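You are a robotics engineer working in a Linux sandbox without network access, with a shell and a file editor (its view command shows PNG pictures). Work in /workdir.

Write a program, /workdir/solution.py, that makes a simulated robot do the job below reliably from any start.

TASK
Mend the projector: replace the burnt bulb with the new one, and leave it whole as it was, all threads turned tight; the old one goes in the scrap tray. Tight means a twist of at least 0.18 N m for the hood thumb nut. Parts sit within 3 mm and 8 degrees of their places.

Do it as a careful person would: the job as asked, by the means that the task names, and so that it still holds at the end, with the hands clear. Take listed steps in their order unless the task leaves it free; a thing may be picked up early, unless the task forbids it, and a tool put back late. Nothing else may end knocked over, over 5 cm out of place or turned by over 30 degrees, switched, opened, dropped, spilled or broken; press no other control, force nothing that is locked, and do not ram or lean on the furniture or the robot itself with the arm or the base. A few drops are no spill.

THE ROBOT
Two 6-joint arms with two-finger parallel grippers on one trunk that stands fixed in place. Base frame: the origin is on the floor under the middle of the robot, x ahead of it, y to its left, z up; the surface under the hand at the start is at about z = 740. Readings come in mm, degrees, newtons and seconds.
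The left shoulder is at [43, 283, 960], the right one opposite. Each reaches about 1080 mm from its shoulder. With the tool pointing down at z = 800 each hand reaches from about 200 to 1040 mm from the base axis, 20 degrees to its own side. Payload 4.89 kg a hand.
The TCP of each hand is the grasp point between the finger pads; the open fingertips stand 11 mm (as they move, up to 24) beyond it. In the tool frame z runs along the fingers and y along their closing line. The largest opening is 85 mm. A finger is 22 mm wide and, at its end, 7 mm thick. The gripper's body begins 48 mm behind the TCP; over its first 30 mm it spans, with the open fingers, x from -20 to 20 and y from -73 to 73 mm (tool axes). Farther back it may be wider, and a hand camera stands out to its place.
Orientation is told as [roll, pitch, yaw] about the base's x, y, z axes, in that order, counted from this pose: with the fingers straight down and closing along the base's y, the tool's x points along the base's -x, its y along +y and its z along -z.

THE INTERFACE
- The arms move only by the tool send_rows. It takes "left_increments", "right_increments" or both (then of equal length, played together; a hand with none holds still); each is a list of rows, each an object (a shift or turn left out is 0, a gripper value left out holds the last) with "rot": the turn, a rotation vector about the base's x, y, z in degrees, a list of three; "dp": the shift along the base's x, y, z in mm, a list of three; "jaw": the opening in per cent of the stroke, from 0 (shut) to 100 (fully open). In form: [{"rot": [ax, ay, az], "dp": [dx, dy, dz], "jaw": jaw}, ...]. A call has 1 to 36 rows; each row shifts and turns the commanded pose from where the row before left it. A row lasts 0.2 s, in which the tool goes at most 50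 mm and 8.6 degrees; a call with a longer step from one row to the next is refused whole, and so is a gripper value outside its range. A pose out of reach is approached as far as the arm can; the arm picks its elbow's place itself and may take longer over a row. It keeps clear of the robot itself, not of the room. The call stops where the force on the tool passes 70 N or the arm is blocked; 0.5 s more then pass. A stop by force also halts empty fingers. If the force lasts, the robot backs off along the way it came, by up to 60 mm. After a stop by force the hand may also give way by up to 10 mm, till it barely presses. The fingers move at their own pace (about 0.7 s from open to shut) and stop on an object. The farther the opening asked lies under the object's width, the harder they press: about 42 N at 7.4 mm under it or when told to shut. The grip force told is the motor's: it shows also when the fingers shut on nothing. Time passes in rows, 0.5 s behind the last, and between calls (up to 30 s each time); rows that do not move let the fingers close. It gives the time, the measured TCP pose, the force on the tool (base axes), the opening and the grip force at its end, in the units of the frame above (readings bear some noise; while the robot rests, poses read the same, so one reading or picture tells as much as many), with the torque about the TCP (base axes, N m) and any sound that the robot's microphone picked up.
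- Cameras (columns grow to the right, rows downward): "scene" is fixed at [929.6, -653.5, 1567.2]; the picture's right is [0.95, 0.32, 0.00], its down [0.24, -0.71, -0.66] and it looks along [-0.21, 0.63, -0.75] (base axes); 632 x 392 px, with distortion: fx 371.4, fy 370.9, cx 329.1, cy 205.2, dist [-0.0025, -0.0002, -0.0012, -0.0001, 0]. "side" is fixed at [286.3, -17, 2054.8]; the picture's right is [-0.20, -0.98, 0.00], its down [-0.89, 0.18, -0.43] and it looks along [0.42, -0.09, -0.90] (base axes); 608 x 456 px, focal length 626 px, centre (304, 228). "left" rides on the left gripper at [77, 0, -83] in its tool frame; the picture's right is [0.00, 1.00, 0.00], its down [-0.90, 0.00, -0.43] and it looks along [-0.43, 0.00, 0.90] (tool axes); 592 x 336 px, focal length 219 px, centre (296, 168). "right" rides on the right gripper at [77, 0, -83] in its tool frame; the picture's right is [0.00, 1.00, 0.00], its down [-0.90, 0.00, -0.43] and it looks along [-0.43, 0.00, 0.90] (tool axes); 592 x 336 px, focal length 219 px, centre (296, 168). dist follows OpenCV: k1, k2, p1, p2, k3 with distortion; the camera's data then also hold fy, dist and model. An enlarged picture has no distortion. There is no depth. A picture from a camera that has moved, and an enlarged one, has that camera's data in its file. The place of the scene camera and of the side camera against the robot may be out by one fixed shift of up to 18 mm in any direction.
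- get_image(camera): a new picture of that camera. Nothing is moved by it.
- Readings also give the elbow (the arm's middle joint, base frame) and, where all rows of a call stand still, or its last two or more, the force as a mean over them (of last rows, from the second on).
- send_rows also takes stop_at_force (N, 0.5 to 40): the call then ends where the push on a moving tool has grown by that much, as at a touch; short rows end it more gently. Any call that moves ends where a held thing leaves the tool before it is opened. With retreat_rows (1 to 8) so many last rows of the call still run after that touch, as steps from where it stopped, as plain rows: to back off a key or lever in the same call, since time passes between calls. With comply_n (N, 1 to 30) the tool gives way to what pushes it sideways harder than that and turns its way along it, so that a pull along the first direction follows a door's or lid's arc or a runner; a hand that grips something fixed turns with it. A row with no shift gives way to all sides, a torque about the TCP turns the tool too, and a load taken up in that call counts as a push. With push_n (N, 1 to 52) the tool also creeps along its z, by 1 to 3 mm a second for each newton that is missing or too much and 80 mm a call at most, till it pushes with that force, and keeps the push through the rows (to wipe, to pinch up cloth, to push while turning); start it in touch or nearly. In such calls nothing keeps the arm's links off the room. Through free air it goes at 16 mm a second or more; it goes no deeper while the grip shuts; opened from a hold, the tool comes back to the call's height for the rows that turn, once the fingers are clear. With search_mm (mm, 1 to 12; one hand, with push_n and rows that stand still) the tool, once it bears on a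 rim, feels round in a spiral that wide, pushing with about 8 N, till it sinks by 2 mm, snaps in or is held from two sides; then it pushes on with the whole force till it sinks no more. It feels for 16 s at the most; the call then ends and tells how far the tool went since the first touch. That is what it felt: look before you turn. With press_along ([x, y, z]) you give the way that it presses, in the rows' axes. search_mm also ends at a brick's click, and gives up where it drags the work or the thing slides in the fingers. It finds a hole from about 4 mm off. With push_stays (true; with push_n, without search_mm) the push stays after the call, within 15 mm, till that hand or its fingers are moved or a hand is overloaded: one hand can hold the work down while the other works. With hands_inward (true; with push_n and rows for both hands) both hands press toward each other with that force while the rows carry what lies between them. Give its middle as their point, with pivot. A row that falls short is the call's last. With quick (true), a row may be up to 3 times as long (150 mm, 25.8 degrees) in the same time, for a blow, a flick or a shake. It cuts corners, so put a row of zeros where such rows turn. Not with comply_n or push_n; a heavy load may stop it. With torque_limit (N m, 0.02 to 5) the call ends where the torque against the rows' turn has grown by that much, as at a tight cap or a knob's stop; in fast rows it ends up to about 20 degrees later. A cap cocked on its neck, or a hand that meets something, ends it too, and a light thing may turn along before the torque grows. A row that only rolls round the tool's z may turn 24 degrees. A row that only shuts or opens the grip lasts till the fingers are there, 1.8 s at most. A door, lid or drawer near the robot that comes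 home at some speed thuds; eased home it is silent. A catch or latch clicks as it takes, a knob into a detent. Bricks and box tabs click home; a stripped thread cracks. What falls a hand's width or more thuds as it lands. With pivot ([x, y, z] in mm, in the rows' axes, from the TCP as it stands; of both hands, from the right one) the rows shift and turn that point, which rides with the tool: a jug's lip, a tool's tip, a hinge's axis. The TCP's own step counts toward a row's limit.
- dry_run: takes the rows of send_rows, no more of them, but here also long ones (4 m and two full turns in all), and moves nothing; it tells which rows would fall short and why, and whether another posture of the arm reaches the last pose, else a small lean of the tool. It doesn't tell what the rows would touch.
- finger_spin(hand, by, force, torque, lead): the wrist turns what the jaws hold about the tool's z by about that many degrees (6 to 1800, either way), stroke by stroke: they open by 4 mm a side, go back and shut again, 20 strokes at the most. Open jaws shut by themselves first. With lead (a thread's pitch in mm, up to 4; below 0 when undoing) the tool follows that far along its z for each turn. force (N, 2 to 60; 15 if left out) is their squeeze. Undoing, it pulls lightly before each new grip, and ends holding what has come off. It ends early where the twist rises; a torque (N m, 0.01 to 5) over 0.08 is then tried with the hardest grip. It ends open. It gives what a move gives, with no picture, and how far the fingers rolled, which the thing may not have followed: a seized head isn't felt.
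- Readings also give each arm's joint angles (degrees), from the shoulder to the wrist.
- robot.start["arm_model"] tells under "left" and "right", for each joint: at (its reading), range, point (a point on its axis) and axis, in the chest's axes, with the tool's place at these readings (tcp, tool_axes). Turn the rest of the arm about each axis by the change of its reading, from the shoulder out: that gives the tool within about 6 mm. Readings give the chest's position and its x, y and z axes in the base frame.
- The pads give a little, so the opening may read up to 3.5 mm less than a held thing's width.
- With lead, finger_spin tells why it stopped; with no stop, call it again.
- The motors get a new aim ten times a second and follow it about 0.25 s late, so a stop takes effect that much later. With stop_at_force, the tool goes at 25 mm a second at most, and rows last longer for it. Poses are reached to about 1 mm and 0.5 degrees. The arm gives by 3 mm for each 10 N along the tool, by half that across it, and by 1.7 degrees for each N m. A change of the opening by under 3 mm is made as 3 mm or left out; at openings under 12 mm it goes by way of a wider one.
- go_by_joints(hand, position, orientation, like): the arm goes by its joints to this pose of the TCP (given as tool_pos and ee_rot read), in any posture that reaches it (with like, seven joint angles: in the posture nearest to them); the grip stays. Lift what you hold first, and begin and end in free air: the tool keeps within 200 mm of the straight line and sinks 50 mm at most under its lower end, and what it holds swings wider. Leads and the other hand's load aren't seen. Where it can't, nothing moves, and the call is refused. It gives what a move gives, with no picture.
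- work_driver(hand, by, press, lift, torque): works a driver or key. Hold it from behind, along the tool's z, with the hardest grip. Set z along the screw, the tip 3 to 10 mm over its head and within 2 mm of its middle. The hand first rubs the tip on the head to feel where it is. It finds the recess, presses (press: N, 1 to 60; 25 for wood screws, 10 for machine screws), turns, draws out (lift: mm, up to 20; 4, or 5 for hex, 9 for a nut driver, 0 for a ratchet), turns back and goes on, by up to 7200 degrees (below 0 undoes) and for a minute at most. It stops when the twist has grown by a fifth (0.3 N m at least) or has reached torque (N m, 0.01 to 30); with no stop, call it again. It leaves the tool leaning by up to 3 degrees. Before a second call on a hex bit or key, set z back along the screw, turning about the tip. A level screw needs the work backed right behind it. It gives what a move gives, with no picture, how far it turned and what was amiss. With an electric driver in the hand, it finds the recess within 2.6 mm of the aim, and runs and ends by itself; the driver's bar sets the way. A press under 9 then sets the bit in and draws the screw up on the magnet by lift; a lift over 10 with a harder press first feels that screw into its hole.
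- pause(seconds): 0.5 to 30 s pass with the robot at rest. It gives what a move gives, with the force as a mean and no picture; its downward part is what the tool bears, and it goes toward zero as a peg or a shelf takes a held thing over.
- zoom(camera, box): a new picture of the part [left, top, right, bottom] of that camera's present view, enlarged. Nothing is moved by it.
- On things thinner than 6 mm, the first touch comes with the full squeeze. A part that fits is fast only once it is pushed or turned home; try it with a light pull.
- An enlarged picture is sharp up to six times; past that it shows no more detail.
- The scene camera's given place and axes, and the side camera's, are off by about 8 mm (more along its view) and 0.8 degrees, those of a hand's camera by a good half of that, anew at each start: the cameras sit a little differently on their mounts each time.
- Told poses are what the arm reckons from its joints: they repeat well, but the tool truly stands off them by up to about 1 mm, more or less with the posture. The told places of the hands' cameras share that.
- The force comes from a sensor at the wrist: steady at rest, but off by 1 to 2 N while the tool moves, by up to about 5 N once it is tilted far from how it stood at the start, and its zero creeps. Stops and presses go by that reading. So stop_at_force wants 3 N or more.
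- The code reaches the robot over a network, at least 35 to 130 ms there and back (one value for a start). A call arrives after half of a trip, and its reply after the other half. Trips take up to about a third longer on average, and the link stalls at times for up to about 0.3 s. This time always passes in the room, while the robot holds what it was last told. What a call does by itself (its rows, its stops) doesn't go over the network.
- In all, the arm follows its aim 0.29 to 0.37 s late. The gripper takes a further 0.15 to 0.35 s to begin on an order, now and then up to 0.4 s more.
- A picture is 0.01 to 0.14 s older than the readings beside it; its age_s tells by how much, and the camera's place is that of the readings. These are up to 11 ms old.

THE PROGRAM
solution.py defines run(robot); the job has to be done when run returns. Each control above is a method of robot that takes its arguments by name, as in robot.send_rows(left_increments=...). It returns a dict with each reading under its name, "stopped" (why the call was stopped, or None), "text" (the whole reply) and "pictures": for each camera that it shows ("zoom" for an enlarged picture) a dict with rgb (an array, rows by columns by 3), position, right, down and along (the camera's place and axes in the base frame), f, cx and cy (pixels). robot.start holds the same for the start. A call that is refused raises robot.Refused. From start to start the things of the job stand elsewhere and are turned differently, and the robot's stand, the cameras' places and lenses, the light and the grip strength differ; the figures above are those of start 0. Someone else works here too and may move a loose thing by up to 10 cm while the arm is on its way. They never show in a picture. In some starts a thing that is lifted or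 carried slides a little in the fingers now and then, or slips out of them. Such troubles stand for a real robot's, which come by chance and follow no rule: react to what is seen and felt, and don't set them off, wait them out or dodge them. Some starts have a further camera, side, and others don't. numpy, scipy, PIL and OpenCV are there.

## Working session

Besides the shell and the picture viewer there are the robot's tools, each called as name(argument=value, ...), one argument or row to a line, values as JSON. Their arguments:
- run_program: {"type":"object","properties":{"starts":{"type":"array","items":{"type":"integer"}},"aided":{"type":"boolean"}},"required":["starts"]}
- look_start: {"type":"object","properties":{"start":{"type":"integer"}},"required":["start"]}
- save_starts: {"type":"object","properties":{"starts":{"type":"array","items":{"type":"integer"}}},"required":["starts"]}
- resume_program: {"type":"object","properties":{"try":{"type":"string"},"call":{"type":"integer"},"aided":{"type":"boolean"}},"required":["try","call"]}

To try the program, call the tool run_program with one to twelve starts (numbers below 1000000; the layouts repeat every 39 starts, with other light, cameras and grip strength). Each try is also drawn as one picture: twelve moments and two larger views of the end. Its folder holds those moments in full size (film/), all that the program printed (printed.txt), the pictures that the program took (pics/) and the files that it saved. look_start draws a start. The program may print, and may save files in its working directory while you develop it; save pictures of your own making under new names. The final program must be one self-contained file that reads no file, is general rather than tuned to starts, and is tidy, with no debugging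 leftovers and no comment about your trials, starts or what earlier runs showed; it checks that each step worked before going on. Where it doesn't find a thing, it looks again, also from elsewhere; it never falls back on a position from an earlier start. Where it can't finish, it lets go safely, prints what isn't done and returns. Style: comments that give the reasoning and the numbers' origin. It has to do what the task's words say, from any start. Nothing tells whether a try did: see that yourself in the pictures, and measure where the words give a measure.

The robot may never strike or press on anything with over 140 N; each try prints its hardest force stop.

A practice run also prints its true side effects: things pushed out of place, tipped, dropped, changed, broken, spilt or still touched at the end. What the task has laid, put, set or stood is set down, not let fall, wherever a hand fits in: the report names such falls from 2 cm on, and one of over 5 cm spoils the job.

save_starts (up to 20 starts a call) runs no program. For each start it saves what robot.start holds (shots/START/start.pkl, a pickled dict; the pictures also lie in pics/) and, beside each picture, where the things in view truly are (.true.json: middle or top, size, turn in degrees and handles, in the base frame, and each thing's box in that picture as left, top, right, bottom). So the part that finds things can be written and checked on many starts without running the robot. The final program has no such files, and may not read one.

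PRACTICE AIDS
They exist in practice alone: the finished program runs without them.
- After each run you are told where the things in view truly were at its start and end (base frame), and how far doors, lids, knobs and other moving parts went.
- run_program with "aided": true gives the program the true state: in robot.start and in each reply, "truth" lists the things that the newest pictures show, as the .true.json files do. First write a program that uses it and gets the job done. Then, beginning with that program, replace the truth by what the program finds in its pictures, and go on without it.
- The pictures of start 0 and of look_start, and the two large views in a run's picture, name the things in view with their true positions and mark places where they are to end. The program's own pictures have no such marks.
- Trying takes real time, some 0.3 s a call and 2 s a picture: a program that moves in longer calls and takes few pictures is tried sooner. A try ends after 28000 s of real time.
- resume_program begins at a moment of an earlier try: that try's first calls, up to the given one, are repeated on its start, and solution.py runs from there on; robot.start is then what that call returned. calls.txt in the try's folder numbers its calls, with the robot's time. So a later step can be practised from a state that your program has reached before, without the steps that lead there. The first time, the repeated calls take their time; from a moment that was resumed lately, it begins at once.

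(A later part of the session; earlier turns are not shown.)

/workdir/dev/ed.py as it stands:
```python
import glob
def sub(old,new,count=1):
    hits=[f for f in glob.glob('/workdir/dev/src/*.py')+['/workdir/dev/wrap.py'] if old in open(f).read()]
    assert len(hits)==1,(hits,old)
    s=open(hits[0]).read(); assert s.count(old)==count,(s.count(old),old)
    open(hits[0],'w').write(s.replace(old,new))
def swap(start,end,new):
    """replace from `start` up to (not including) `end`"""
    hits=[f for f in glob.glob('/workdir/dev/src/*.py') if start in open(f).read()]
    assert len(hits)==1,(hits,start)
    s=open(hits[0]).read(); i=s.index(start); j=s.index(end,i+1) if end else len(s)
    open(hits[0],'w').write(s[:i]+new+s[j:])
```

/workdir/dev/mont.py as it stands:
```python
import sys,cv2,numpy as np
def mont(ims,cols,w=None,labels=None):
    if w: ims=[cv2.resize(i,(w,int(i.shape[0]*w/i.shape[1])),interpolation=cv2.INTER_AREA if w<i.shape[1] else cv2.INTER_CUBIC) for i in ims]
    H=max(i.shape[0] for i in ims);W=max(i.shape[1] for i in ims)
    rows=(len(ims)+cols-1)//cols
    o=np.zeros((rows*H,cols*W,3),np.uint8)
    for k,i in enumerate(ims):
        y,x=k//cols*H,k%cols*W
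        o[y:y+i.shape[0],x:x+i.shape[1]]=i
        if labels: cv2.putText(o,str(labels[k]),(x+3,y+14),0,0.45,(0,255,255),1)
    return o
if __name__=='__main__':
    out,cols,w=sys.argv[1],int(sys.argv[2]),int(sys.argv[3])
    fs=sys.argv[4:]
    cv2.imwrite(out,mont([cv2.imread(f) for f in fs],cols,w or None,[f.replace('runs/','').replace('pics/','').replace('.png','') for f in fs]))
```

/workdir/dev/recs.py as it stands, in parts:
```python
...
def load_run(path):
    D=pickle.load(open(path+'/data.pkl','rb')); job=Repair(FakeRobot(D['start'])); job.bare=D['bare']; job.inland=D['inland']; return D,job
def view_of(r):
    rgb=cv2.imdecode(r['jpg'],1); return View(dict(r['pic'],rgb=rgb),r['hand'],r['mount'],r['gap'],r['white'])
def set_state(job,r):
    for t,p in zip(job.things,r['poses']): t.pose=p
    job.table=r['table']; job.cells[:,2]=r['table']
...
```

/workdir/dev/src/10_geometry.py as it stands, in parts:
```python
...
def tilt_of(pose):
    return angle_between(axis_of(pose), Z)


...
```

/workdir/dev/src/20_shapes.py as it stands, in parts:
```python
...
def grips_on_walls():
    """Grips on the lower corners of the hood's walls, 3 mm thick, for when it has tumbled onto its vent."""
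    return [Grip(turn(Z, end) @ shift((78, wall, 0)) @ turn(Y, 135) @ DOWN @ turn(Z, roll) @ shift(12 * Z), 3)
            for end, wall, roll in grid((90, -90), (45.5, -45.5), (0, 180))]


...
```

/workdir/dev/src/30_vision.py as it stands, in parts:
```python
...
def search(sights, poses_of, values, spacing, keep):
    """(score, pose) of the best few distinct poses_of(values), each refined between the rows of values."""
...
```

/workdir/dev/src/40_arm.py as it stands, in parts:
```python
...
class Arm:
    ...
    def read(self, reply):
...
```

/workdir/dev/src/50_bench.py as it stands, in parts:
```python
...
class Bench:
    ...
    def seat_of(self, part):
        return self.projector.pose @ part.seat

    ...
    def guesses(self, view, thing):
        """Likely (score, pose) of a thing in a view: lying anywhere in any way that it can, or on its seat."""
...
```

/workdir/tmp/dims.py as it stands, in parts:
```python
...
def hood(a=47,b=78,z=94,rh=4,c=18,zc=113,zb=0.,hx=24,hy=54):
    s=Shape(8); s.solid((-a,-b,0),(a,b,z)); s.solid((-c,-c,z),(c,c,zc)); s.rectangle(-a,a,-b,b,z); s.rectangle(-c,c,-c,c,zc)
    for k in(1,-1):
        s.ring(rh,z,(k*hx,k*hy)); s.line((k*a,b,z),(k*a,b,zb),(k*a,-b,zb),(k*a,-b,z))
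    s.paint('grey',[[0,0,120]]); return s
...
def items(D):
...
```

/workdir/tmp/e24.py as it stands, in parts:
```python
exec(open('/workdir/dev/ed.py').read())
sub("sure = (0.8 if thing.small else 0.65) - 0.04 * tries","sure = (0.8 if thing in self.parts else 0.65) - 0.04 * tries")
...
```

```bash
cd /workdir && sed -n 30,200p dev/sim.py; cat dev/lib.py | head; export OMP_NUM_THREADS=1; (timeout 560 python3 dev/sim.py 0 25 0.25 0.1 > tmp/s1.txt 2>&1 &  timeout 560 python3 dev/sim.py 25 50 0.25 0.1 > tmp/s2.txt 2>&1; wait); cut -c1-200 tmp/s1.txt tmp/s2.txt
```

```text
            th.true=job.seat_of(th) if job.seated(th,th.lift-10) else drop(job,th,th.centre(),20 if th is job.hood else 120)
            th.pose,th.last_seen=None,th.pose; raise Setback(f'the {th.name} slipped to {P(th.true)}')
        self.aim=self.pose=poses[-1]
    if self.load: self.load.pose=self.pose@inv(self.hold)
    self.stopped=''; return False
Arm.follow=follow
class Sim(Repair):
    def survey(s):
        rng=W['rng']
        while True:
            x,y=rng.choice([730,780,830,880]),rng.choice([52,102,152,202,252])
            if (x,y)!=(880,52) or rng.random()<.5: break
        s.projector.pose=shift((x,y,740))
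        s.leaflet.pose=shift((x+rng.uniform(235,265),y+rng.uniform(-170,20),740))@turn(Z,rng.uniform(-12,12))@s.leaflet.rests[0]
        while True:
            t=np.array([rng.uniform(680,954),y-rng.uniform(325,480),740]); s.tray.pose=shift(t)@turn(Z,rng.uniform(0,180)); pts=put(s.tray.pose,s.tray.skin)
            if t[1]>-385 and abs(t[0]-x)<130 and all(h.distance(put(inv(q),pts)).min()>20 for h,q in s.others(s.tray)): break
        c=s.cells; s.inland=np.minimum(425-abs(c[:,0]-x+10),695-abs(c[:,1]-y+12)).clip(min=0); s.bare=s.inland.copy()
        for h,q in s.others(): s.bare=np.minimum(s.bare,h.distance(put(inv(q),c+10*Z)))
        for p in s.parts: p.pose=None if p is s.new_bulb else s.seat_of(p)
        while True:
            p=np.array([rng.uniform(max(534,x-200),910),rng.uniform(max(-256,y-380),min(148,y)),740]); pose=shift(p)@turn(Z,rng.uniform(0,360))@s.new_bulb.rests[1]
            if all(h.distance(put(inv(q)@pose,s.new_bulb.skin)).min()>25 for h,q in s.others()) and not (p[0]>x and p[1]>y-250): break
        s.new_bulb.pose=pose; s.surveyed=True
        print('layout',x,y,'tray',t[:2].round(),'bulb',p[:2].round(),round(bearing(axis_of(pose))))
        for a,(arm,pose) in zip(s.arms,s.lookouts()): a.aim=a.pose=pose
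        s.gauge()
    def gauge(s):
        tips=put(s.projector.pose,np.c_[STUDS,[STUD_TIP+8]*2]); s.vantage(s.arms[0],tips.mean(0),70,tips)
    def inspect(s,arm,th,reach=15,height=0,sure=0):
        if sys._getframe(1).f_code.co_name in('take','look_at_tray','glance_at_tray') and reach>10 and not s.seated(th) and not (th is s.tray and s.old_bulb in s.finished) and W['rng'].random()<W['pmove']:
            th.true=drop(s,th,th.centre(),100,True); th.moved=1; print('moved',th.name,P(th.true)); return False
        return True
    def seek(s,*things):
        for t in [t for t in things if t.pose is None]:
            arm=s.arm_for(place(t.last_seen)); s.call_in(arm); s.travel(arm,arm.drawn_in(shift((*place(t.last_seen)[:2],1040))@DOWN)); t.pose=t.true
    def lose(s,t):
        if not getattr(t,'moved',0): t.true=t.pose
        t.moved=0; return super().lose(t)
    def measure_hold(s,arm): pass
    def shut(s,arm,part): arm.gap=arm.grip.width
    def lower(s,arm,target,slow):
        arm.move(shift((7*(arm.load in s.nuts and target[2,3]>800))*Z)@target@arm.hold); return 0
    def unscrew(s,arm,nut):
        s.fresh_grip(arm,nut,1); t=s.stroke(arm,nut,1)
        if t<.5: print('short stroke',round(t,2))
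        arm.load,arm.hold=nut,arm.grip.tool
    def screw_on(s,arm,nut):
        arm.load,nut.pose=None,s.seat_of(nut); t=s.stroke(arm,nut,-1)
        if t<.5: print('short stroke',round(t,2))
        return True
    def pull_out(s,arm): pass
    def press_home(s,arm): return True
    def take(s,arm,part,grip):
        W["n"]+=1
        if W["n"]>(22 if not W["pslip"] else 45): raise RuntimeError("loop "+part.name)
        if W['v']: print('take',arm.name,part.name,P(part.pose),'grip',round(angle_between(axis_of(grip.tool),-Z)),grip.width)
        super().take(arm,part,grip)
    def set_down(s,arm,target,*a):
        if W['v']: print('  set_down',P(target))
        super().set_down(arm,target,*a)
def one(seed):
    W['rng']=np.random.default_rng(seed); W['n']=0; job=W['job']=Sim(FakeRobot()); out=io.StringIO(); t0=time.process_time()
    with contextlib.redirect_stdout(out):
        try: job.work(); job.withdraw()
        except RuntimeError as e: print(e)
        except Exception: traceback.print_exc(file=out)
    return seed,len(job.finished)==6,W['n'],time.process_time()-t0,out.getvalue()
if __name__=='__main__':
    import multiprocessing as mp
    a=sys.argv[1:]; W['v']='v' in a; a=[x for x in a if x!='v']
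    if len(a)>2: W['pslip'],W['pmove']=float(a[2]),float(a[3])
    R=mp.Pool(2).map(one,range(int(a[0]),int(a[1])),1)
    for seed,ok,n,t,out in R:
        lines=out.strip().split('\n'); odd=[l for l in lines[1:] if not any(k in l for k in('slipped','moved','not where'))]
        if W['v']: print(seed,ok,n,out)
        elif not ok or odd: print(seed,'ok' if ok else 'FAIL',n,lines[0][7:],'|',' | '.join(dict.fromkeys(odd if ok else lines[1:]))[-170:].replace('Setback: ',''))
    print('ok',sum(r[1] for r in R),'of',len(R),'takes',np.bincount([r[2] for r in R])[10:],'cpu',np.mean([r[3] for r in R]).round(1))
import glob,pickle,sys,time
sys.path.insert(0,'/workdir/dev')
from mont import mont
for _f in sorted(glob.glob('/workdir/dev/src/[0-8]*.py')): exec(compile(open(_f).read(),_f,'exec'))
np.set_printoptions(precision=2,suppress=True,linewidth=170)
def hand_of(d):
    T=np.eye(4);T[:3,:3]=d['R'];T[:3,3]=d['p'];return T
def told_of(d):
    c=d['c'];T=np.eye(4);T[:3,:3]=Rotation.from_matrix(np.c_[c['right'],c['down'],c['along']]).as_matrix();T[:3,3]=c['position']
    return inv(hand_of(d))@T
0 FAIL 46 880 202 tray [ 903. -264.] bulb [688.  60.] 63 | lt161 b-88. | moved hood [713. 472. 844.] tilt146 b159 | the hood is not where it was. | the hood slipped to [724. 655. 854.] tilt161 b-127. 
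3 ok 41 880 52 tray [ 799. -347.] bulb [ 849. -221.] 141 | REACH -4 ['take', 'take', 'rise', 'move'] | the left hand has no free way. | short stroke 0.46 | short stroke 0.47
5 FAIL 9 830 252 tray [ 859. -109.] bulb [647.  25.] 98 | tback: the thumb nut slipped to [839. 353. 746.] tilt53 b0. | the burnt bulb slipped to [688. 187. 752.] tilt90 b31. | no hand can get at the 
7 FAIL 11 880 202 tray [ 762. -258.] bulb [750. -87.] 92 | b0. | the burnt bulb slipped to [683. -20. 752.] tilt90 b96. | the hood slipped to [747. 369. 854.] tilt161 b18. | no hand can get at the hoo
9 FAIL 46 780 252 tray [ 876. -215.] bulb [ 740. -110.] 2 | t180 b21. | the hood slipped to [598. 232. 855.] tilt180 b134. | the right hand has no free way. | moved hood [751. 773. 844.] tilt146 b-164
12 FAIL 46 830 102 tray [ 776. -259.] bulb [662.  65.] -51 | ck: the hood slipped to [634. 250. 740.] tilt0 b-143. | the hood slipped to [694. 210. 844.] tilt146 b-24. | moved hood [633. 249. 844.] ti
13 FAIL 5 880 252 tray [ 758. -199.] bulb [795. -59.] -80 | ack: the chimney slipped to [772. 248. 740.] tilt0 b-159. | the burnt bulb slipped to [957. 308. 752.] tilt90 b-33. | no hand can get at the
15 FAIL 11 880 202 tray [ 837. -146.] bulb [759. -29.] -9 | tback: the hood slipped to [671. 492. 740.] tilt0 b-81. | the burnt bulb slipped to [ 937. -166.  752.] tilt90 b-62. | no hand can get at th
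16 FAIL 39 830 152 tray [ 850. -176.] bulb [682.  34.] 56 | 7.] tilt90 b-135. | moved hood [701. 347. 787.] tilt90 b-151 | the thumb nut slipped to [900. 150. 753.] tilt90 b27. | no hand can get at th
18 FAIL 34 880 102 tray [ 946. -310.] bulb [752.   8.] -33 | 161 b63. | the hood slipped to [814. 450. 854.] tilt161 b-138. | the hood slipped to [686.  22. 787.] tilt90 b5. | no hand can get at the h
19 FAIL 11 830 152 tray [ 765. -284.] bulb [ 781. -111.] -30 | ck: the burnt bulb slipped to [ 803. -188.  752.] tilt90 b-25. | the new bulb slipped to [902. 116. 752.] tilt90 b66. | no hand can get a
ok 15 of 25 takes [0 3 1 0 2 0 0 0 2 1 0 2 1 0 1 1 0 1 0 1 0 0 0 1 1 0 0 0 0 1 0 1 0 0 0 0 3] cpu 11.4
26 FAIL 22 880 152 tray [ 903. -258.] bulb [719. -20.] 63 | 9. | moved hood [641. 513. 844.] tilt146 b174 | the hood is not where it was. | moved hood [917. 631. 844.] tilt146 b-160 | no hand can get 
27 FAIL 45 730 202 tray [ 735. -168.] bulb [545. -66.] -83 | e it was. | the hood slipped to [502. 440. 844.] tilt146 b61. | the hood slipped to [851. 476. 854.] tilt161 b4. | no hand can get at the h
33 FAIL 7 880 152 tray [ 841. -229.] bulb [ 896. -116.] -24 | the burnt bulb slipped to [ 928. -195.  752.] tilt90 b153. | no hand can get at the burnt bulb.
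34 FAIL 15 730 52 tray [ 840. -276.] bulb [ 595. -105.] -21 | the chimney slipped to [730.  52. 772.] tilt0 b0. | the thumb nut slipped to [653. 116. 746.] tilt53 b-124. | no hand can get at the thumb
36 FAIL 32 780 52 tray [ 867. -352.] bulb [ 645. -107.] 97 | | moved hood [761. 487. 844.] tilt146 b167 | moved hood [700. 434. 844.] tilt146 b-142 | moved hood [885. 583. 844.] tilt146 b-166 | no han
39 FAIL 46 880 152 tray [ 839. -296.] bulb [733. 126.] -120 | ilt146 b158 | the hood is not where it was. | the hood slipped to [655. 646. 855.] tilt180 b-126. | moved hood [634. 383. 844.] tilt146 b1
41 FAIL 8 830 252 tray [ 913. -127.] bulb [799. -34.] -136 | the hood slipped to [658. 350. 787.] tilt90 b-7. | the new bulb slipped to [758. 166. 752.] tilt90 b-113. | no hand can get at the new bulb
44 FAIL 12 830 52 tray [ 773. -378.] bulb [ 685. -200.] -56 |  the burnt bulb is not where it was. | moved new bulb [ 696. -223.  752.] tilt90 b-57 | the new bulb is not where it was. | no hand can ge
48 FAIL 9 730 102 tray [ 859. -357.] bulb [ 574. -225.] 171 | 52.] tilt90 b165 | the new bulb is not where it was. | the new bulb slipped to [818.  54. 752.] tilt90 b-86. | no hand can get at the new 
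ok 16 of 25 takes [0 0 1 0 1 4 1 4 0 3 0 0 1 2 1 1 0 0 0 0 0 0 1 0 0 0 0 0 0 0 0 0 0 0 0 1 1] cpu 9.1
```

```bash
cd /workdir && export OMP_NUM_THREADS=1; timeout 280 python3 dev/sim.py 100 160 0 0.04 | cut -c1-200; timeout 290 python3 dev/sim.py 200 260 0.04 0.03 | cut -c1-220
```

```text
136 ok 14 880 52 tray [ 842. -370.] bulb [743. -55.] 63 | REACH -4 ['take', 'take', 'rise', 'move'] | short stroke 0.46 | short stroke 0.47
156 ok 12 880 52 tray [ 796. -293.] bulb [741. -11.] 137 | REACH -4 ['take', 'take', 'rise', 'move'] | short stroke 0.46 | short stroke 0.47
ok 60 of 60 takes [ 0  0 23 20 11  5  1] cpu 3.5
204 FAIL 10 830 152 tray [ 755. -323.] bulb [ 688. -152.] 75 | the hood slipped to [626. 297. 787.] tilt90 b-15. | no hand can get at the hood.
217 FAIL 46 830 252 tray [ 774. -213.] bulb [665.  37.] 58 | moved new bulb [756.   5. 752.] tilt90 b152 | the new bulb is not where it was. | the hood slipped to [689. 363. 855.] tilt180 b76. | loop hood
218 FAIL 46 830 252 tray [ 724. -113.] bulb [664.  73.] 153 | the hood slipped to [674. 371. 844.] tilt146 b-17. | the hood slipped to [711. 608. 854.] tilt161 b86. | loop hood
221 FAIL 46 780 152 tray [ 767. -309.] bulb [ 646. -190.] -126 | the hood slipped to [579. 355. 854.] tilt161 b-120. | the hood slipped to [569. 423. 855.] tilt180 b-175. | loop hood
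239 ok 13 880 52 tray [ 938. -368.] bulb [ 694. -227.] 171 | REACH -4 ['take', 'take', 'rise', 'move'] | short stroke 0.46 | short stroke 0.47
244 ok 12 880 52 tray [ 866. -369.] bulb [ 767. -132.] -80 | REACH -4 ['take', 'take', 'rise', 'move'] | short stroke 0.46 | short stroke 0.47
247 FAIL 46 780 202 tray [ 797. -174.] bulb [826. -65.] -175 | .] tilt0 b92 | the hood slipped to [645. 638. 855.] tilt180 b156. | moved hood [648. 296. 844.] tilt146 b150 | the hood is not where it was. | loop hood
250 FAIL 44 780 102 tray [ 686. -351.] bulb [ 676. -164.] 52 | ood slipped to [597. 256. 844.] tilt146 b-50. | moved hood [821. 455. 844.] tilt146 b-179 | the hood is not where it was. | no hand can get at the hood.
253 FAIL 46 830 102 tray [ 765. -253.] bulb [663. -44.] -168 | the chimney slipped to [742. 243. 740.] tilt0 b-46. | the hood slipped to [743. 185. 844.] tilt146 b142. | loop hood
ok 53 of 60 takes [ 1  0 18 19  8  4  2  0  0  0  0  0  0  0  0  0  0  0  0  0  0  0  1  0  0  1  0  0  0  0  0  0  0  0  1  0  5] cpu 7.0
```

```bash
cd /workdir && for d in runs/0*; do [ -f $d/log.txt ] || continue; python3 - $d <<'E'
import sys,re
L=open(sys.argv[1]+'/log.txt').read().split('\n')
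last=-99
for i,l in enumerate(L):
    if l.startswith('##') and 'DROP' in l: last=i
    if l.startswith('##') and 'slipped' in l and i-last>5:
        prev=[x for x in L[max(0,i-12):i] if re.match(r'\s*\d+\s+\. ',x)][-2:]
        print(sys.argv[1][5:],l[3:].replace('Setback: the ','').replace(' slipped out of the fingers.',''),'|',' -> '.join(re.search(r'\[[^\]]*\]',x).group(0) for x in prev))
E
done; ls runs | cut -c1-3 | uniq -c | tr '\n' ' '
```

```text
012_start11 311 hood | [779.7  52.6 892.7] -> [779.7  52.6 935.6]
012_start11 345 hood | [779.7  52.6 891.1] -> [779.7  52.9 950.3]
013_start1 827 thumb nut | [830.9 379.7 786. ] -> [830.9 379.4 916. ]
013_start11 333 hood | [780.3  52.3 892.1] -> [780.2  52.3 935.7]
013_start7 175 thumb nut | [749.5 379.8 918.3] -> [749.  379.1 787.5]
015_start11 857 thumb nut | [799.6 230.3 785.8] -> [799.6 230.3 902.8]
015_start14 661 hood | [519.7 290.7 879.6] -> [ 520.2  290.9 1011. ]
015_start17 336 hood | [877.5 101.6 893.7] -> [877.9 101.6 925.3]
015_start7 296 thumb nut | [569.8 150.  918.1] -> [570.2 150.  819.4]
016_start41 390 chimney | [829.7 152.7 850.9] -> [829.5 152.7 923.4]
016_start43 661 chimney | [875.8 201.6 954.6] -> [875.7 201.6 955.7]
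016_start44 450 chimney | [829.4 102.  965.9] -> [725.6 233.3 966.4]
016_start45 844 hood | [569.6 439.9 880.1] -> [569.7 439.6 960.6]
016_start45 1073 thumb nut | [800.5 430.4 786.5] -> [800.4 430.3 915.5]
016_start47 236 thumb nut | [800.3 380.  913.8] -> [800.4 380.1 785.7]
017_start82 333 hood | [879.9 202.3 893.5] -> [879.9 202.1 934.4]
017_start83 1246 hood | [609.4 339.2 859.6] -> [609.5 339.3 879.8]
017_start84 866 thumb nut | [629.6 200.5 786.8] -> [629.9 200.4 905.1]
020_start158 690 chimney | [790.6 460.  838.2] -> [790.6 459.6 937.9]
020_start169 387 chimney | [780.2 102.2 851.1] -> [780.2 102.4 926.1]
021_start199 534 chimney | [880.  202.5 931.9] -> [697.4 200.3 930.9]
021_start78 1031 thumb nut | [671.2   0.1 786.2] -> [671.    0.4 916.4]
021_start78 1081 thumb nut | [583.4 -40.4 765.2] -> [583.5 -40.4 785.2]
022_start237 326 thumb nut | [806.3 197.8 918.4] -> [668.5 199.5 917.8]
022_start244 647 new bulb | [ 615.  -200.9  763.4] -> [ 615.2 -201.   783. ]
      1 002       1 003       1 004       1 005       1 006       4 007       6 008       8 009       1 010       2 011       3 012      12 013       1 014      12 015      12 016      12 017       8 018       6 019      12 020      12 021      12 022 
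```

```bash
cd /workdir && for r in 016_start41 017_start82 018_start* 019_start* 020_start158 021_start78 022_start251; do for f in runs/$r/solution.py; do grep -h 'Thing("hood"' $f; done; done | uniq -c; OMP_NUM_THREADS=1 timeout 280 python3 dev/sim.py 217 218 0.04 0.03 v | cut -c1-150 | head -40
```

```text
      1         self.hood = Thing("hood", hood_shape(), 115, 94, (0, 90), spins=2, grips=grips,
     15         self.hood = Thing("hood", hood_shape(), 115, (0, 90, 146, 180), (90, -90, 161), rounded=False,
      3         self.hood = Thing("hood", hood_shape(), 115, (0, 90, 146, 180), (161,), rounded=False,
217 False 46 layout 830 252 tray [ 774. -213.] bulb [665.  37.] 58
take left thumb nut [854. 306. 867.] tilt0 b0 grip 0 25.6
  set_down [830. 430. 740.] tilt0 b16
take left thumb nut [806. 198. 867.] tilt0 b0 grip 0 25.6
  set_down [670. 200. 740.] tilt0 b-5
take left hood [830. 252. 773.] tilt0 b0 grip 0 36
  set_down [620. 440. 740.] tilt0 b17
take left chimney [830. 252. 772.] tilt0 b0 grip 0 43.4
  set_down [560. 120. 740.] tilt0 b-31
take left burnt bulb [830. 252. 772.] tilt0 b0 grip 0 25
  set_down [540. -30. 740.] tilt0 b-43
take right burnt bulb [540. -30. 740.] tilt0 b-43 grip 60 25
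  set_down [ 808. -213.  756.] tilt90 b-179
take left new bulb [647.   9. 752.] tilt90 b58 grip 90 25
  set_down [692.  19. 752.] tilt90 b162
take left new bulb [692.  19. 752.] tilt90 b162 grip 60 25
moved new bulb [756.   5. 752.] tilt90 b152
Setback: the new bulb is not where it was.
take right new bulb [756.   5. 752.] tilt90 b152 grip 45 25
  set_down [680. -40. 740.] tilt0 b23
take left new bulb [680. -40. 740.] tilt0 b23 grip 0 25
take left chimney [560. 120. 740.] tilt0 b-31 grip 0 43.4
take left hood [620. 440. 740.] tilt0 b17 grip 0 36
Setback: the hood slipped to [689. 363. 855.] tilt180 b76.
take left hood [689. 363. 855.] tilt180 b76 grip 135 3
  set_down [647. 457. 844.] tilt146 b-148
take left hood [647. 457. 844.] tilt146 b-148 grip 135 3
  set_down [645. 530. 844.] tilt146 b-141
take left hood [645. 530. 844.] tilt146 b-141 grip 135 3
  set_down [658. 596. 844.] tilt146 b-149
take left hood [658. 596. 844.] tilt146 b-149 grip 135 3
  set_down [662. 654. 844.] tilt146 b-173
take left hood [662. 654. 844.] tilt146 b-173 grip 135 3
  set_down [730. 661. 844.] tilt146 b-160
take left hood [730. 661. 844.] tilt146 b-160 grip 135 3
  set_down [797. 667. 844.] tilt146 b-147
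take left hood [797. 667. 844.] tilt146 b-147 grip 135 3
  set_down [731. 588. 844.] tilt146 b-166
take left hood [731. 588. 844.] tilt146 b-166 grip 135 3
  set_down [731. 588. 844.] tilt146 b-166
```

```bash
cd /workdir && grep -l 'take .* hood grip135w3' runs/*/log.txt; for f in $(grep -l 'take .* hood grip135w3' runs/*/log.txt); do echo == $f; grep -A28 -m1 'take .* hood grip135w3' $f | grep -v locate | cut -c1-170; done | head -90
```

```text
runs/017_start87/log.txt
runs/017_start96/log.txt
runs/021_start157/log.txt
runs/021_start207/log.txt
runs/021_start213/log.txt
== runs/017_start87/log.txt
  808   > take left hood grip135w3
  808    > park right
  810    . 364 l 3  [880.7 152.2 922.1] [-0.2  0.  14.9] F [ 0.1 -0.3 -0.4] Tz -0.01 g 53.6  
  814    . 365 l 17  [568.6 -20.1 922.4] [ -0.3 -45.   89.1] F [ 1.2 -2.3  0.3] Tz -0.03 g 53.6  
  816    . 366 l 3  [568.5 -19.9 904.4] [ -0.3 -45.   89.1] F [ 1.1 -2.4  0.7] Tz -0.07 g 53.6  
  818    . 367 l 3  [568.6 -19.9 904.4] [  0.4 -45.2  88.6] F [ 0.9 -2.5  0.5] Tz -0.07 g 13.7  
  818    < inspect hood True [617.4 108.4 854. ] tilt180 b-1 err [-0.6  1.4 -0.5] truetilt 180 cpu0.7
  819    . 369 l 1  [569.1 -19.1 904.6] [  0.4 -45.2  88.6] F [ 1.1 -2.7  0.6] Tz -0.06 g 13.7  
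  824    . 370 l 19 {'stop_at_force': 5} [571.1  39.9 845. ] [  0.4 -45.2  88.6] F [ 0.9 -2.6  0.3] Tz -0.06 g 13.1  
  824    < inspect hood True [616.4 109.3 854. ] tilt180 b2 err [-1.6  2.3 -0.5] truetilt 180 cpu1.1
  827    . 372 l 3  [571.1  39.9 845.3] [ -0.1 -45.   89. ] F [ 1.  -2.5  0.2] Tz 0.0 g 2.9  
  829    . 373 l 7 {'stop_at_force': 15} [570.7  40.2 865. ] [  0.  -44.7  88.9] F [ 1.  -2.4 -2.7] Tz -0.06 g 2.9  
  829    < measure_hold hood None [616.1 109.4 873.3] tilt180 b2 err [-1.9  1.1 -1.2] truetilt 180 cpu0.7
  829   > set_down left [700.3 437.9 817. ] tilt90 b-151
  832    . 375 l 5  [571.   39.8 954.3] [  0.  -44.9  88.9] F [ 1.2 -2.  -2.5] Tz -0.04 g 2.9  
  837    . 376 l 19  [669.9 475.4 954. ] [-4.1 44.6 26.2] F [-1.9 -0.5 -3.6] Tz 0.03 g 2.9  
  838    . 377 l 4  [669.5 475.2 904.4] [-4.3 44.8 26. ] F [-1.8 -0.1 -3.5] Tz 0.07 g 2.9  
  838    < measure_hold hood None [701.  437.8 836.5] tilt90 b-151 err [-1.3  1.  -1.6] truetilt 90 cpu0.3
  840    . 379 l 3  [669.5 475.2 904.8] [-4.5 45.  25.9] F [-2.  -0.1 -3.6] Tz 0.07 g 2.9  
  842    . 380 l 5 {'stop_at_force': 4.5} [669.  475.3 892.9] [-4.5 45.  25.9] F [-1.8  0.  -3.2] Tz 0.07 g 2.9  
  844    . 381 l 13 {'stop_at_force': 3.5} [668.8 475.5 886.4] [-4.5 45.  25.9] F [-1.9  0.  -3.3] Tz 0.07 g 2.9 stopped in row 9 (left hand): the force on the tool chang
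  846    . 382 l 3  [668.8 475.5 886.5] [-4.5 45.  25.9] F [-2.   0.  -1.3] Tz 0.07 g 12.7  
  848    . 383 l 9  [719.5 506.7 945.5] [-4.5 45.  25.9] F [-2.2  0.  -1.8] Tz 0.07 g 12.7  
== runs/017_start96/log.txt
  901   > take left hood grip135w3
  901    > park right
  958    . 393 l 10  [ 690.   365.8 1040.3] [ -1.9 -44.7 -80.9] F [-0.8  0.9 -1.2] Tz 0.06 g 85.3  
  960    . 394 l 6  [690.1 365.  884.5] [ -2.2 -45.  -81. ] F [-0.9  1.3 -1.1] Tz 0.07 g 85.3  
  962    . 395 l 3  [690.1 365.1 884.5] [ -2.2 -45.  -81. ] F [-0.9  1.1 -0.9] Tz 0.06 g 12.7  
  962    < inspect hood False [660.8 231.5 834.9] tilt178 b-172 err [  7.2   9.3 -18.6] truetilt 90 cpu9.1
## 962 Setback: the hood is not where it was.
  962 > seek hood
  962  > park right
  973  . 397 l 6  [ 689.8  365.3 1040.2] [ -2.2 -45.  -81. ] F [-0.5  1.3 -1.3] Tz 0.03 g 12.7  
  977  . 398 l 18  [ 695.2  225.8 1039.6] [0.  0.  0.1] F [-0.1 -0.8 -0.3] Tz 0.0 g 12.7  
  980  . 399 l 3  [ 694.8  225.7 1039.7] [0.  0.  0.1] F [-0.2 -0.5  0.2] Tz -0.01 g 85.3  
  980   < inspect hood False [708.8 234.  786.9] tilt90 b-171 err [ 0.   3.  -9.1] truetilt 90 cpu5.2
  980   < inspect hood False [712.  235.7 817.9] tilt90 b-172 err [ 3.   6.  21.9] truetilt 90 cpu0.9
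  980  < spot hood None None true [([652.0, 222.0, 796.0], 90)] cpu50.7
  980  > park right
 1034  . 405 l 15  [ 694.9  225.6 1039.8] [  0.1  -0.1 100. ] F [-0.3 -1.  -0.4] Tz -0.01 g 85.3  
 1034   < inspect hood False [706.  235.6 786.9] tilt90 b-172 err [-3.   6.  -9.1] truetilt 90 cpu7.5
 1034   < inspect hood False [707.  235.6 786.9] tilt90 b-172 err [-2.   6.  -9.1] truetilt 90 cpu7.6
 1034  < spot hood None None true [([652.0, 222.0, 796.0], 90)] cpu59.4
== runs/021_start157/log.txt
13382   > take left hood grip135w3
13382    > park right
13527     . 969 r 13  [ 389.6 -561.1 1149.7] [-0.1  0.   0.2] F [ 0.6 -0.4 -2.2] Tz -0.02 g 84.8  
13529     . 970 r 4  [ 389.  -560.4 1068.8] [-0.1  0.   0.1] F [ 0.2 -0.9 -1.8] Tz 0.01 g 84.8  
13531    . 971 l 10  [1009.9  266.7 1149.1] [  42.3  -28.2 -118.1] F [-4.9  0.4  0.5] Tz 0.33 g 85.1  
13541    . 972 l 7 {'stop_at_force': 15} [1029.1  262.9  931.3] [  42.3  -28.2 -118.1] F [-4.6  0.5  1.1] Tz 0.3 g 85.1  
13544    . 973 l 3  [1029.4  263.3  931.5] [  42.4  -28.2 -118.1] F [-4.8  0.9  0.9] Tz 0.3 g 12.8  
13544    < inspect hood False [1025.2  143.6  847.5] tilt143 b10 err [ 903.5 -596.2  754.8] truetilt 90 cpu25.0
## 13544 Setback: the hood is not where it was.
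13544 > seek hood
13570  . 975 l 5  [1029.7  263.3 1039. ] [  42.4  -28.2 -118.1] F [-5.1  0.7  0.5] Tz 0.32 g 12.8  
13575  . 976 l 21  [ 746.4  352.3 1038.9] [-0.1  0.2  0. ] F [-2.3 -2.2 -0.9] Tz -0.07 g 12.8  
13577  . 977 l 3  [ 746.5  352.3 1038.9] [-0.1  0.2  0. ] F [-2.  -2.3 -1.1] Tz -0.07 g 84.8  
13577   < inspect hood False [860.6 190.6 783.5] tilt25 b-147 err [ 684.3 -568.7  788.7] truetilt 90 cpu24.5
13577   < inspect hood False [853.2 164.2 800.8] tilt35 b122 err [ 679.4 -553.7  800.7] truetilt 90 cpu25.2
13577  < spot hood None None true [([156.0, 746.0, 47.0], 90)] cpu105.8
13687  . 982 l 15  [ 746.5  352.3 1039.1] [  0.    0.2 100.2] F [-1.7 -2.8 -1.2] Tz -0.06 g 84.8  
13687   < inspect hood False [818.6 189.1 801.6] tilt37 b55 err [ 682.4 -528.7  800.7] truetilt 90 cpu25.6
13687   < inspect hood False [882.9 175.1 792.6] tilt35 b131 err [ 705.4 -545.8  792.7] truetilt 90 cpu24.6
== runs/021_start207/log.txt
 1293   > take left hood grip135w3
 1293    > park right
 1295    . 450 l 3  [730.  151.7 923.2] [ 0.  -0.2 14.7] F [-0.5 -0.4 -1.3] Tz 0.01 g 53.6  
 1299    . 451 l 18  [787.2 504.  923.2] [-43.8 -35.7 -46.3] F [ 0.5 -0.6 -2.2] Tz -0.09 g 53.6  
 1301    . 452 l 3 {'stop_at_force': 15} [787.1 503.6 911.7] [-43.8 -35.7 -46.3] F [ 0.7 -0.4 -1.7] Tz -0.1 g 53.6  
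 1303    . 453 l 3  [787.1 503.6 911.8] [-43.8 -35.7 -46.3] F [ 0.7 -0.2 -1.8] Tz -0.1 g 13.7  
 1303    < inspect hood True [827.5 380.1 844.2] tilt146 b-165 err [ 0.4  0.1 -0.5] truetilt 146 cpu0.8
 1305    . 455 l 1  [786.2 502.9 911.7] [-43.8 -35.7 -46.3] F [ 0.6 -0.4 -1.7] Tz -0.09 g 13.7  
 1309    . 456 l 19 {'stop_at_force': 5} [769.1 436.  862. ] [-43.8 -35.7 -46.3] F [ 1.1  0.  -2.4] Tz -0.12 g 13.7  
 1309    < inspect hood True [828.2 376.3 844.2] tilt146 b-166 err [ 1.  -3.5 -0.5] truetilt 146 cpu0.6
 1312    . 458 l 8  [786.7 502.2 911.6] [-43.7 -36.1 -46.2] F [ 0.6 -0.7 -2.6] Tz -0.1 g 13.7  
## 1312 Setback: the hood is not between the fingers.
 1312 > mount hood
 1312  < plan hood None [828.2 376.3 844.2] tilt146 b-166 err [ 1.  -3.5 -0.5] truetilt 146 cpu0.0
 1312  > set_aside hood
 1312   < plan hood None [828.2 376.3 844.2] tilt146 b-166 err [ 1.  -3.5 -0.5] truetilt 146 cpu0.0
 1312   < plan hood None [828.2 376.3 844.2] tilt146 b-166 err [ 1.  -3.5 -0.5] truetilt 146 cpu0.0
 1312   < plan hood None [828.2 376.3 844.2] tilt146 b-166 err [ 1.  -3.5 -0.5] truetilt 146 cpu0.0
 1312   < plan hood None [828.2 376.3 844.2] tilt146 b-166 err [ 1.  -3.5 -0.5] truetilt 146 cpu0.0
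 1312   < plan hood None [828.2 376.3 844.2] tilt146 b-166 err [ 1.  -3.5 -0.5] truetilt 146 cpu0.0
 1312   < plan hood None [828.2 376.3 844.2] tilt146 b-166 err [ 1.  -3.5 -0.5] truetilt 146 cpu0.0
 1312   < plan hood None [828.2 376.3 844.2] tilt146 b-166 err [ 1.  -3.5 -0.5] truetilt 146 cpu0.0
 1312   < plan hood None [828.2 376.3 844.2] tilt146 b-166 err [ 1.  -3.5 -0.5] truetilt 146 cpu0.0
 1312   < plan hood None [828.2 376.3 844.2] tilt146 b-166 err [ 1.  -3.5 -0.5] truetilt 146 cpu0.0
```

```bash
cd /workdir && grep -A60 -m1 'take .* hood grip135w3' runs/017_start87/log.txt | grep -v locate | cut -c1-170 | sed -n 23,50p; grep -h '^##' runs/017_start87/log.txt | head -20;  grep -c 'take .* hood grip135w3' runs/021_start207/log.txt runs/021_start213/log.txt; grep -h '^##' runs/021_start207/log.txt | tail -3; grep -h '^##' runs/021_start213/log.txt | tail -3; grep -n 'hood.*tilt90' runs/018_start*/log.txt runs/019_start*/log.txt runs/020_start*/log.txt| grep -E 'set_down|inspect hood True' | cut -c1-170 | head -20
```

```text
  848    . 383 l 9  [719.5 506.7 945.5] [-4.5 45.  25.9] F [-2.2  0.  -1.8] Tz 0.07 g 12.7  
  848    < inspect hood True [701.4 438.2 817. ] tilt90 b-149 err [-0.7  0.2 -1. ] truetilt 90 cpu1.2
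  848 > mount hood
  848  < plan hood None [701.4 438.2 817. ] tilt90 b-149 err [-0.7  0.2 -1. ] truetilt 90 cpu0.0
  848  > set_aside hood
  848   <plan hood left grip45 -> [660. 480. 739.] tilt0 b111 cpu0.1
  848   > take left hood grip45w33
  848    > park right
  858    . 385 l 35  [547.  344.9 944.6] [  -0.1   45.  -148.5] F [ 0.7 -1.6  0.4] Tz 0.08 g 12.7  
  859    . 386 l 4  [547.9 345.1 887. ] [  -0.1   45.  -148.5] F [ 0.8 -1.9  0.8] Tz 0.11 g 12.7  
  861    . 387 l 3  [547.9 345.1 887. ] [  -0.1   45.  -148.5] F [ 0.8 -2.   0.8] Tz 0.11 g 42.8  
  861    < inspect hood True [701.6 438.8 817. ] tilt90 b-149 err [-0.4  0.8 -1. ] truetilt 90 cpu0.3
  863    . 389 l 1  [547.9 345.1 887.1] [  -0.1   45.  -148.5] F [ 0.8 -2.   0.7] Tz 0.11 g 42.8  
  867    . 390 l 19 {'stop_at_force': 5} [599.5 376.4 828.4] [   0.    45.  -148.5] F [ 0.6 -1.8  0.8] Tz 0.08 g 42.8  
  867    < inspect hood True [701.5 438.6 817. ] tilt90 b-149 err [-0.5  0.6 -1. ] truetilt 90 cpu0.6
  870    . 392 l 3  [599.5 376.4 828.4] [   0.    45.  -148.5] F [ 0.1 -2.1  0.9] Tz 0.08 g 31.9  
  873    . 393 l 7 {'stop_at_force': 15} [599.4 375.9 847.8] [  -0.1   44.7 -148.5] F [ 0.8 -1.8 -2.2] Tz 0.07 g 31.9  
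  873    < measure_hold hood None [701.3 438.4 835.7] tilt90 b-148 err [-0.7  0.3 -1. ] truetilt 90 cpu0.3
  873   > set_down left [660. 480. 739.] tilt0 b111
  875    . 395 l 4  [599.7 375.9 898.5] [   0.2   45.2 -148.3] F [ 0.7 -2.2 -2.2] Tz 0.12 g 31.9  
  880    . 396 l 24  [650.3 474.4 898.4] [  0.6 -45.   20. ] F [ 0.7 -1.9 -2.1] Tz 0.13 g 31.9  
  882    . 397 l 3  [650.5 475.7 878.4] [  0.2 -45.   20.7] F [ 0.7 -1.5 -1.8] Tz 0.07 g 31.9  
  882    < measure_hold hood None [661.  480.2 758.8] tilt0 b111 err [ 0.   1.  -0.7] truetilt 0 cpu0.3
  883    . 399 l 3  [650.4 475.6 878.4] [  0.2 -45.   20.7] F [ 0.6 -1.7 -1.5] Tz 0.09 g 31.9  
  885    . 400 l 5 {'stop_at_force': 4.5} [649.6 475.6 866.2] [  0.2 -45.   20.7] F [ 0.6 -2.1 -1.9] Tz 0.13 g 31.9  
  888    . 401 l 13 {'stop_at_force': 3.5} [649.9 475.5 859.5] [  0.2 -45.   20.7] F [ 0.7 -1.8 -2.3] Tz 0.11 g 31.9 stopped in row 8 (left hand): the force on the tool c
  890    . 402 l 3  [649.9 475.4 859.5] [  0.2 -45.   20.7] F [ 0.8 -1.7  0.3] Tz 0.11 g 43.1  
  892    . 403 l 9  [593.8 454.2 918.8] [  0.2 -45.   20.7] F [ 0.8 -1.5 -0.1] Tz 0.09 g 43.1  
## 362 DROP hood [822. 217. 949.]
## 370 Setback: the hood slipped out of the fingers.
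## 1086 A thumb nut is turned to 0.30 N m.
## 1229 A thumb nut is turned to 0.31 N m.
## 1254 Setback: the burnt bulb is not where it was.
## 1316 The projector is mended.
runs/021_start207/log.txt:21
runs/021_start213/log.txt:5
## 16207 Setback: the hood is not where it was.
## 16353 Setback: the hood is not where it was.
## 16532 Setback: the hood is not where it was.
## 8118 Setback: the right hand has no free way.
## 8118 The right hand stays where it is: the right hand has no free way.
## 8267 Not done, not in its final place: hood, thumb nut, thumb nut.
runs/020_start157/log.txt:493:  688   < inspect hood True [610.8 464.9 786.2] tilt90 b-161 err [-10.6  -2.6 -10.8] truetilt 0 cpu0.3
runs/020_start157/log.txt:516:  817   < inspect hood True [611.4 464.6 786.2] tilt90 b-161 err [-10.1  -2.9 -10.8] truetilt 0 cpu0.3
runs/020_start157/log.txt:529:  895    < inspect hood True [612.  463.5 786.2] tilt90 b-161 err [ -9.4  -4.  -10.8] truetilt 0 cpu0.8
runs/020_start157/log.txt:533:  901    < inspect hood True [611.7 463.2 786.2] tilt90 b-161 err [ -9.7  -4.3 -10.8] truetilt 0 cpu0.5
runs/020_start157/log.txt:546:  909    < inspect hood True [611.7 463.4 786.2] tilt90 b-161 err [ -9.7  -4.1 -10.8] truetilt 0 cpu0.8
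runs/020_start157/log.txt:550:  915    < inspect hood True [611.5 463.4 786.2] tilt90 b-161 err [ -9.9  -4.1 -10.8] truetilt 0 cpu0.5
runs/020_start157/log.txt:594:  928   < inspect hood True [611.1 464.7 786.2] tilt90 b-161 err [-10.4  -2.8 -10.8] truetilt 0 cpu0.3
runs/020_start157/log.txt:632:  928   < inspect hood True [611.1 464.7 786.2] tilt90 b-161 err [-10.4  -2.8 -10.8] truetilt 0 cpu0.3
runs/020_start157/log.txt:670:  928   < inspect hood True [611.  464.7 786.2] tilt90 b-161 err [-10.4  -2.8 -10.8] truetilt 0 cpu0.3
runs/020_start157/log.txt:708:  928   < inspect hood True [611.1 464.7 786.2] tilt90 b-161 err [-10.4  -2.8 -10.8] truetilt 0 cpu0.3
```

```bash
cd /workdir && cat > tmp/e.py <<'E'
exec(open('dev/ed.py').read())
sub('(0, 90, 146, 180), (161,), rounded=False','(0, 90, 146, 180), (90, 161), rounded=False')
E
python3 tmp/e.py; cat > tmp/t2.py <<'E'
exec(open('/workdir/dev/recs.py').read())
import multiprocessing as mp
def one(p):
    out=[]
    try: D,job=load_run(p)
    except Exception as e: return out
    n=0
    for r in D['rec']:
        if r['thing']=='hood' and r['ctx'] in('seek','spot') and r['poses'][6] is None:
            set_state(job,r); job.hood.last_seen=job.seat_of(job.hood); n+=1
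            if n>4: break
            v=view_of(r); g=job.guesses(v,job.hood)
            best={}
            for s,q in g:
                k='end' if abs(q[2,1])>.95 else 'hang' if q[2,3]>770 and tilt_of(q)<60 else str(round(float(tilt_of(q))))
                best[k]=max(best.get(k,0),s)
            o=sorted(best.items(),key=lambda x:-x[1])
            out.append(f"{p[5:]} {r['no']} {r['ctx']} "+' '.join(f'{k}:{s:.2f}' for k,s in o[:4]))
    return out
runs=[p for p in sorted(glob.glob('runs/02[02]_*')+glob.glob('runs/019_*')) if 'seek hood' in open(p+'/log.txt').read()]
for o in mp.Pool(2).imap(one,runs): print('\n'.join(o),flush=True)
E
OMP_NUM_THREADS=1 timeout 570 python3 tmp/t2.py
```

```text
020_start157 351 seek 0:1.61 hang:1.42 90:1.35 180:1.31
020_start157 352 spot 0:1.62 90:1.35 end:1.24 180:1.24
020_start157 353 spot hang:1.25
020_start157 365 seek 0:1.62 hang:1.39 90:1.36 180:1.26
020_start165 375 seek 0:1.57 90:1.33 146:1.12 end:1.07
020_start165 376 spot 0:1.58 90:1.31 end:1.02 146:1.01
020_start165 377 spot 161:1.21 180:1.16 hang:0.85
022_start234 169 seek hang:1.59
022_start234 170 spot hang:1.58
022_start234 174 seek hang:1.58 180:1.22
022_start234 175 spot hang:1.60
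022_start236 408 seek 0:1.62 146:1.47 90:1.47 180:1.30
022_start236 409 spot 0:1.62 146:1.47 90:1.46 180:1.22
022_start236 410 spot 146:1.55 161:1.11 end:0.96 90:0.94
022_start240 168 seek hang:1.59 161:1.23
022_start240 169 spot hang:1.57
022_start240 170 spot hang:1.43 161:1.01 180:0.97
022_start240 174 seek hang:1.58 180:1.24
022_start241 170 seek hang:1.56 161:1.20
022_start241 171 spot hang:1.59 161:1.04
022_start241 172 spot hang:1.44 161:1.04 180:1.01
022_start241 190 seek hang:1.58 161:1.18 180:1.16
022_start245 181 seek hang:1.37 180:1.27 161:1.26 0:1.16
022_start245 182 spot hang:1.28 90:0.88
022_start245 183 spot hang:1.35 180:1.27 161:1.26 0:1.16
022_start245 187 seek 90:1.63 0:1.37 hang:1.34 161:1.33
022_start247 367 seek 90:1.60 146:1.45 end:1.43 0:1.38
022_start247 368 spot 90:1.60 146:1.40 end:1.39 0:1.38
022_start247 369 spot end:1.30 hang:1.28 146:1.00 161:1.00
022_start251 201 seek 146:1.55 hang:1.28 90:1.12
022_start251 202 spot 146:1.53 hang:1.31 180:1.18
022_start251 203 spot 146:1.55 hang:1.24
022_start251 207 seek 180:1.60 161:1.47 hang:1.39 5:1.31
```

```bash
cd /workdir && cat > tmp/e.py <<'E'
exec(open('dev/ed.py').read())
sub('(0, 90, 146, 180), (90, 161), rounded=False','(0, 90, 146, 180), (90, -90, 161), rounded=False')
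sub('''    """Grips on the lower corners of the hood's walls, 3 mm thick, for when it has tumbled onto its vent."""''',
'''    """Grips on the lower corners of the hood's walls, 3 mm thick, to turn it from its vent onto an open end."""''')
E
python3 tmp/e.py; export OMP_NUM_THREADS=1; timeout 560 python3 dev/sim.py 200 300 0.04 0.03 | grep -v 'short stroke' | cut -c1-220
```

```text
204 FAIL 10 830 152 tray [ 755. -323.] bulb [ 688. -152.] 75 | the hood slipped to [626. 297. 787.] tilt90 b-15. | no hand can get at the hood.
259 FAIL 11 730 152 tray [ 765. -304.] bulb [589.  53.] 127 |  the chimney slipped to [617. 213. 820.] tilt180 b49. | the burnt bulb slipped to [702. 291. 752.] tilt90 b-151. | no hand can get at the hood.
266 FAIL 11 780 102 tray [ 772. -276.] bulb [663.  79.] 108 | the hood slipped to [630. 242. 787.] tilt90 b-59. | no hand can get at the hood.
283 FAIL 12 730 202 tray [ 852. -184.] bulb [598. -77.] 166 | tback: the burnt bulb slipped to [758. -74. 752.] tilt90 b-85. | the left hand has no free way. | The left hand stays where it is: the left hand has no free w
ok 96 of 100 takes [ 1  2 25 33 18 12  5  3  1] cpu 3.9
```

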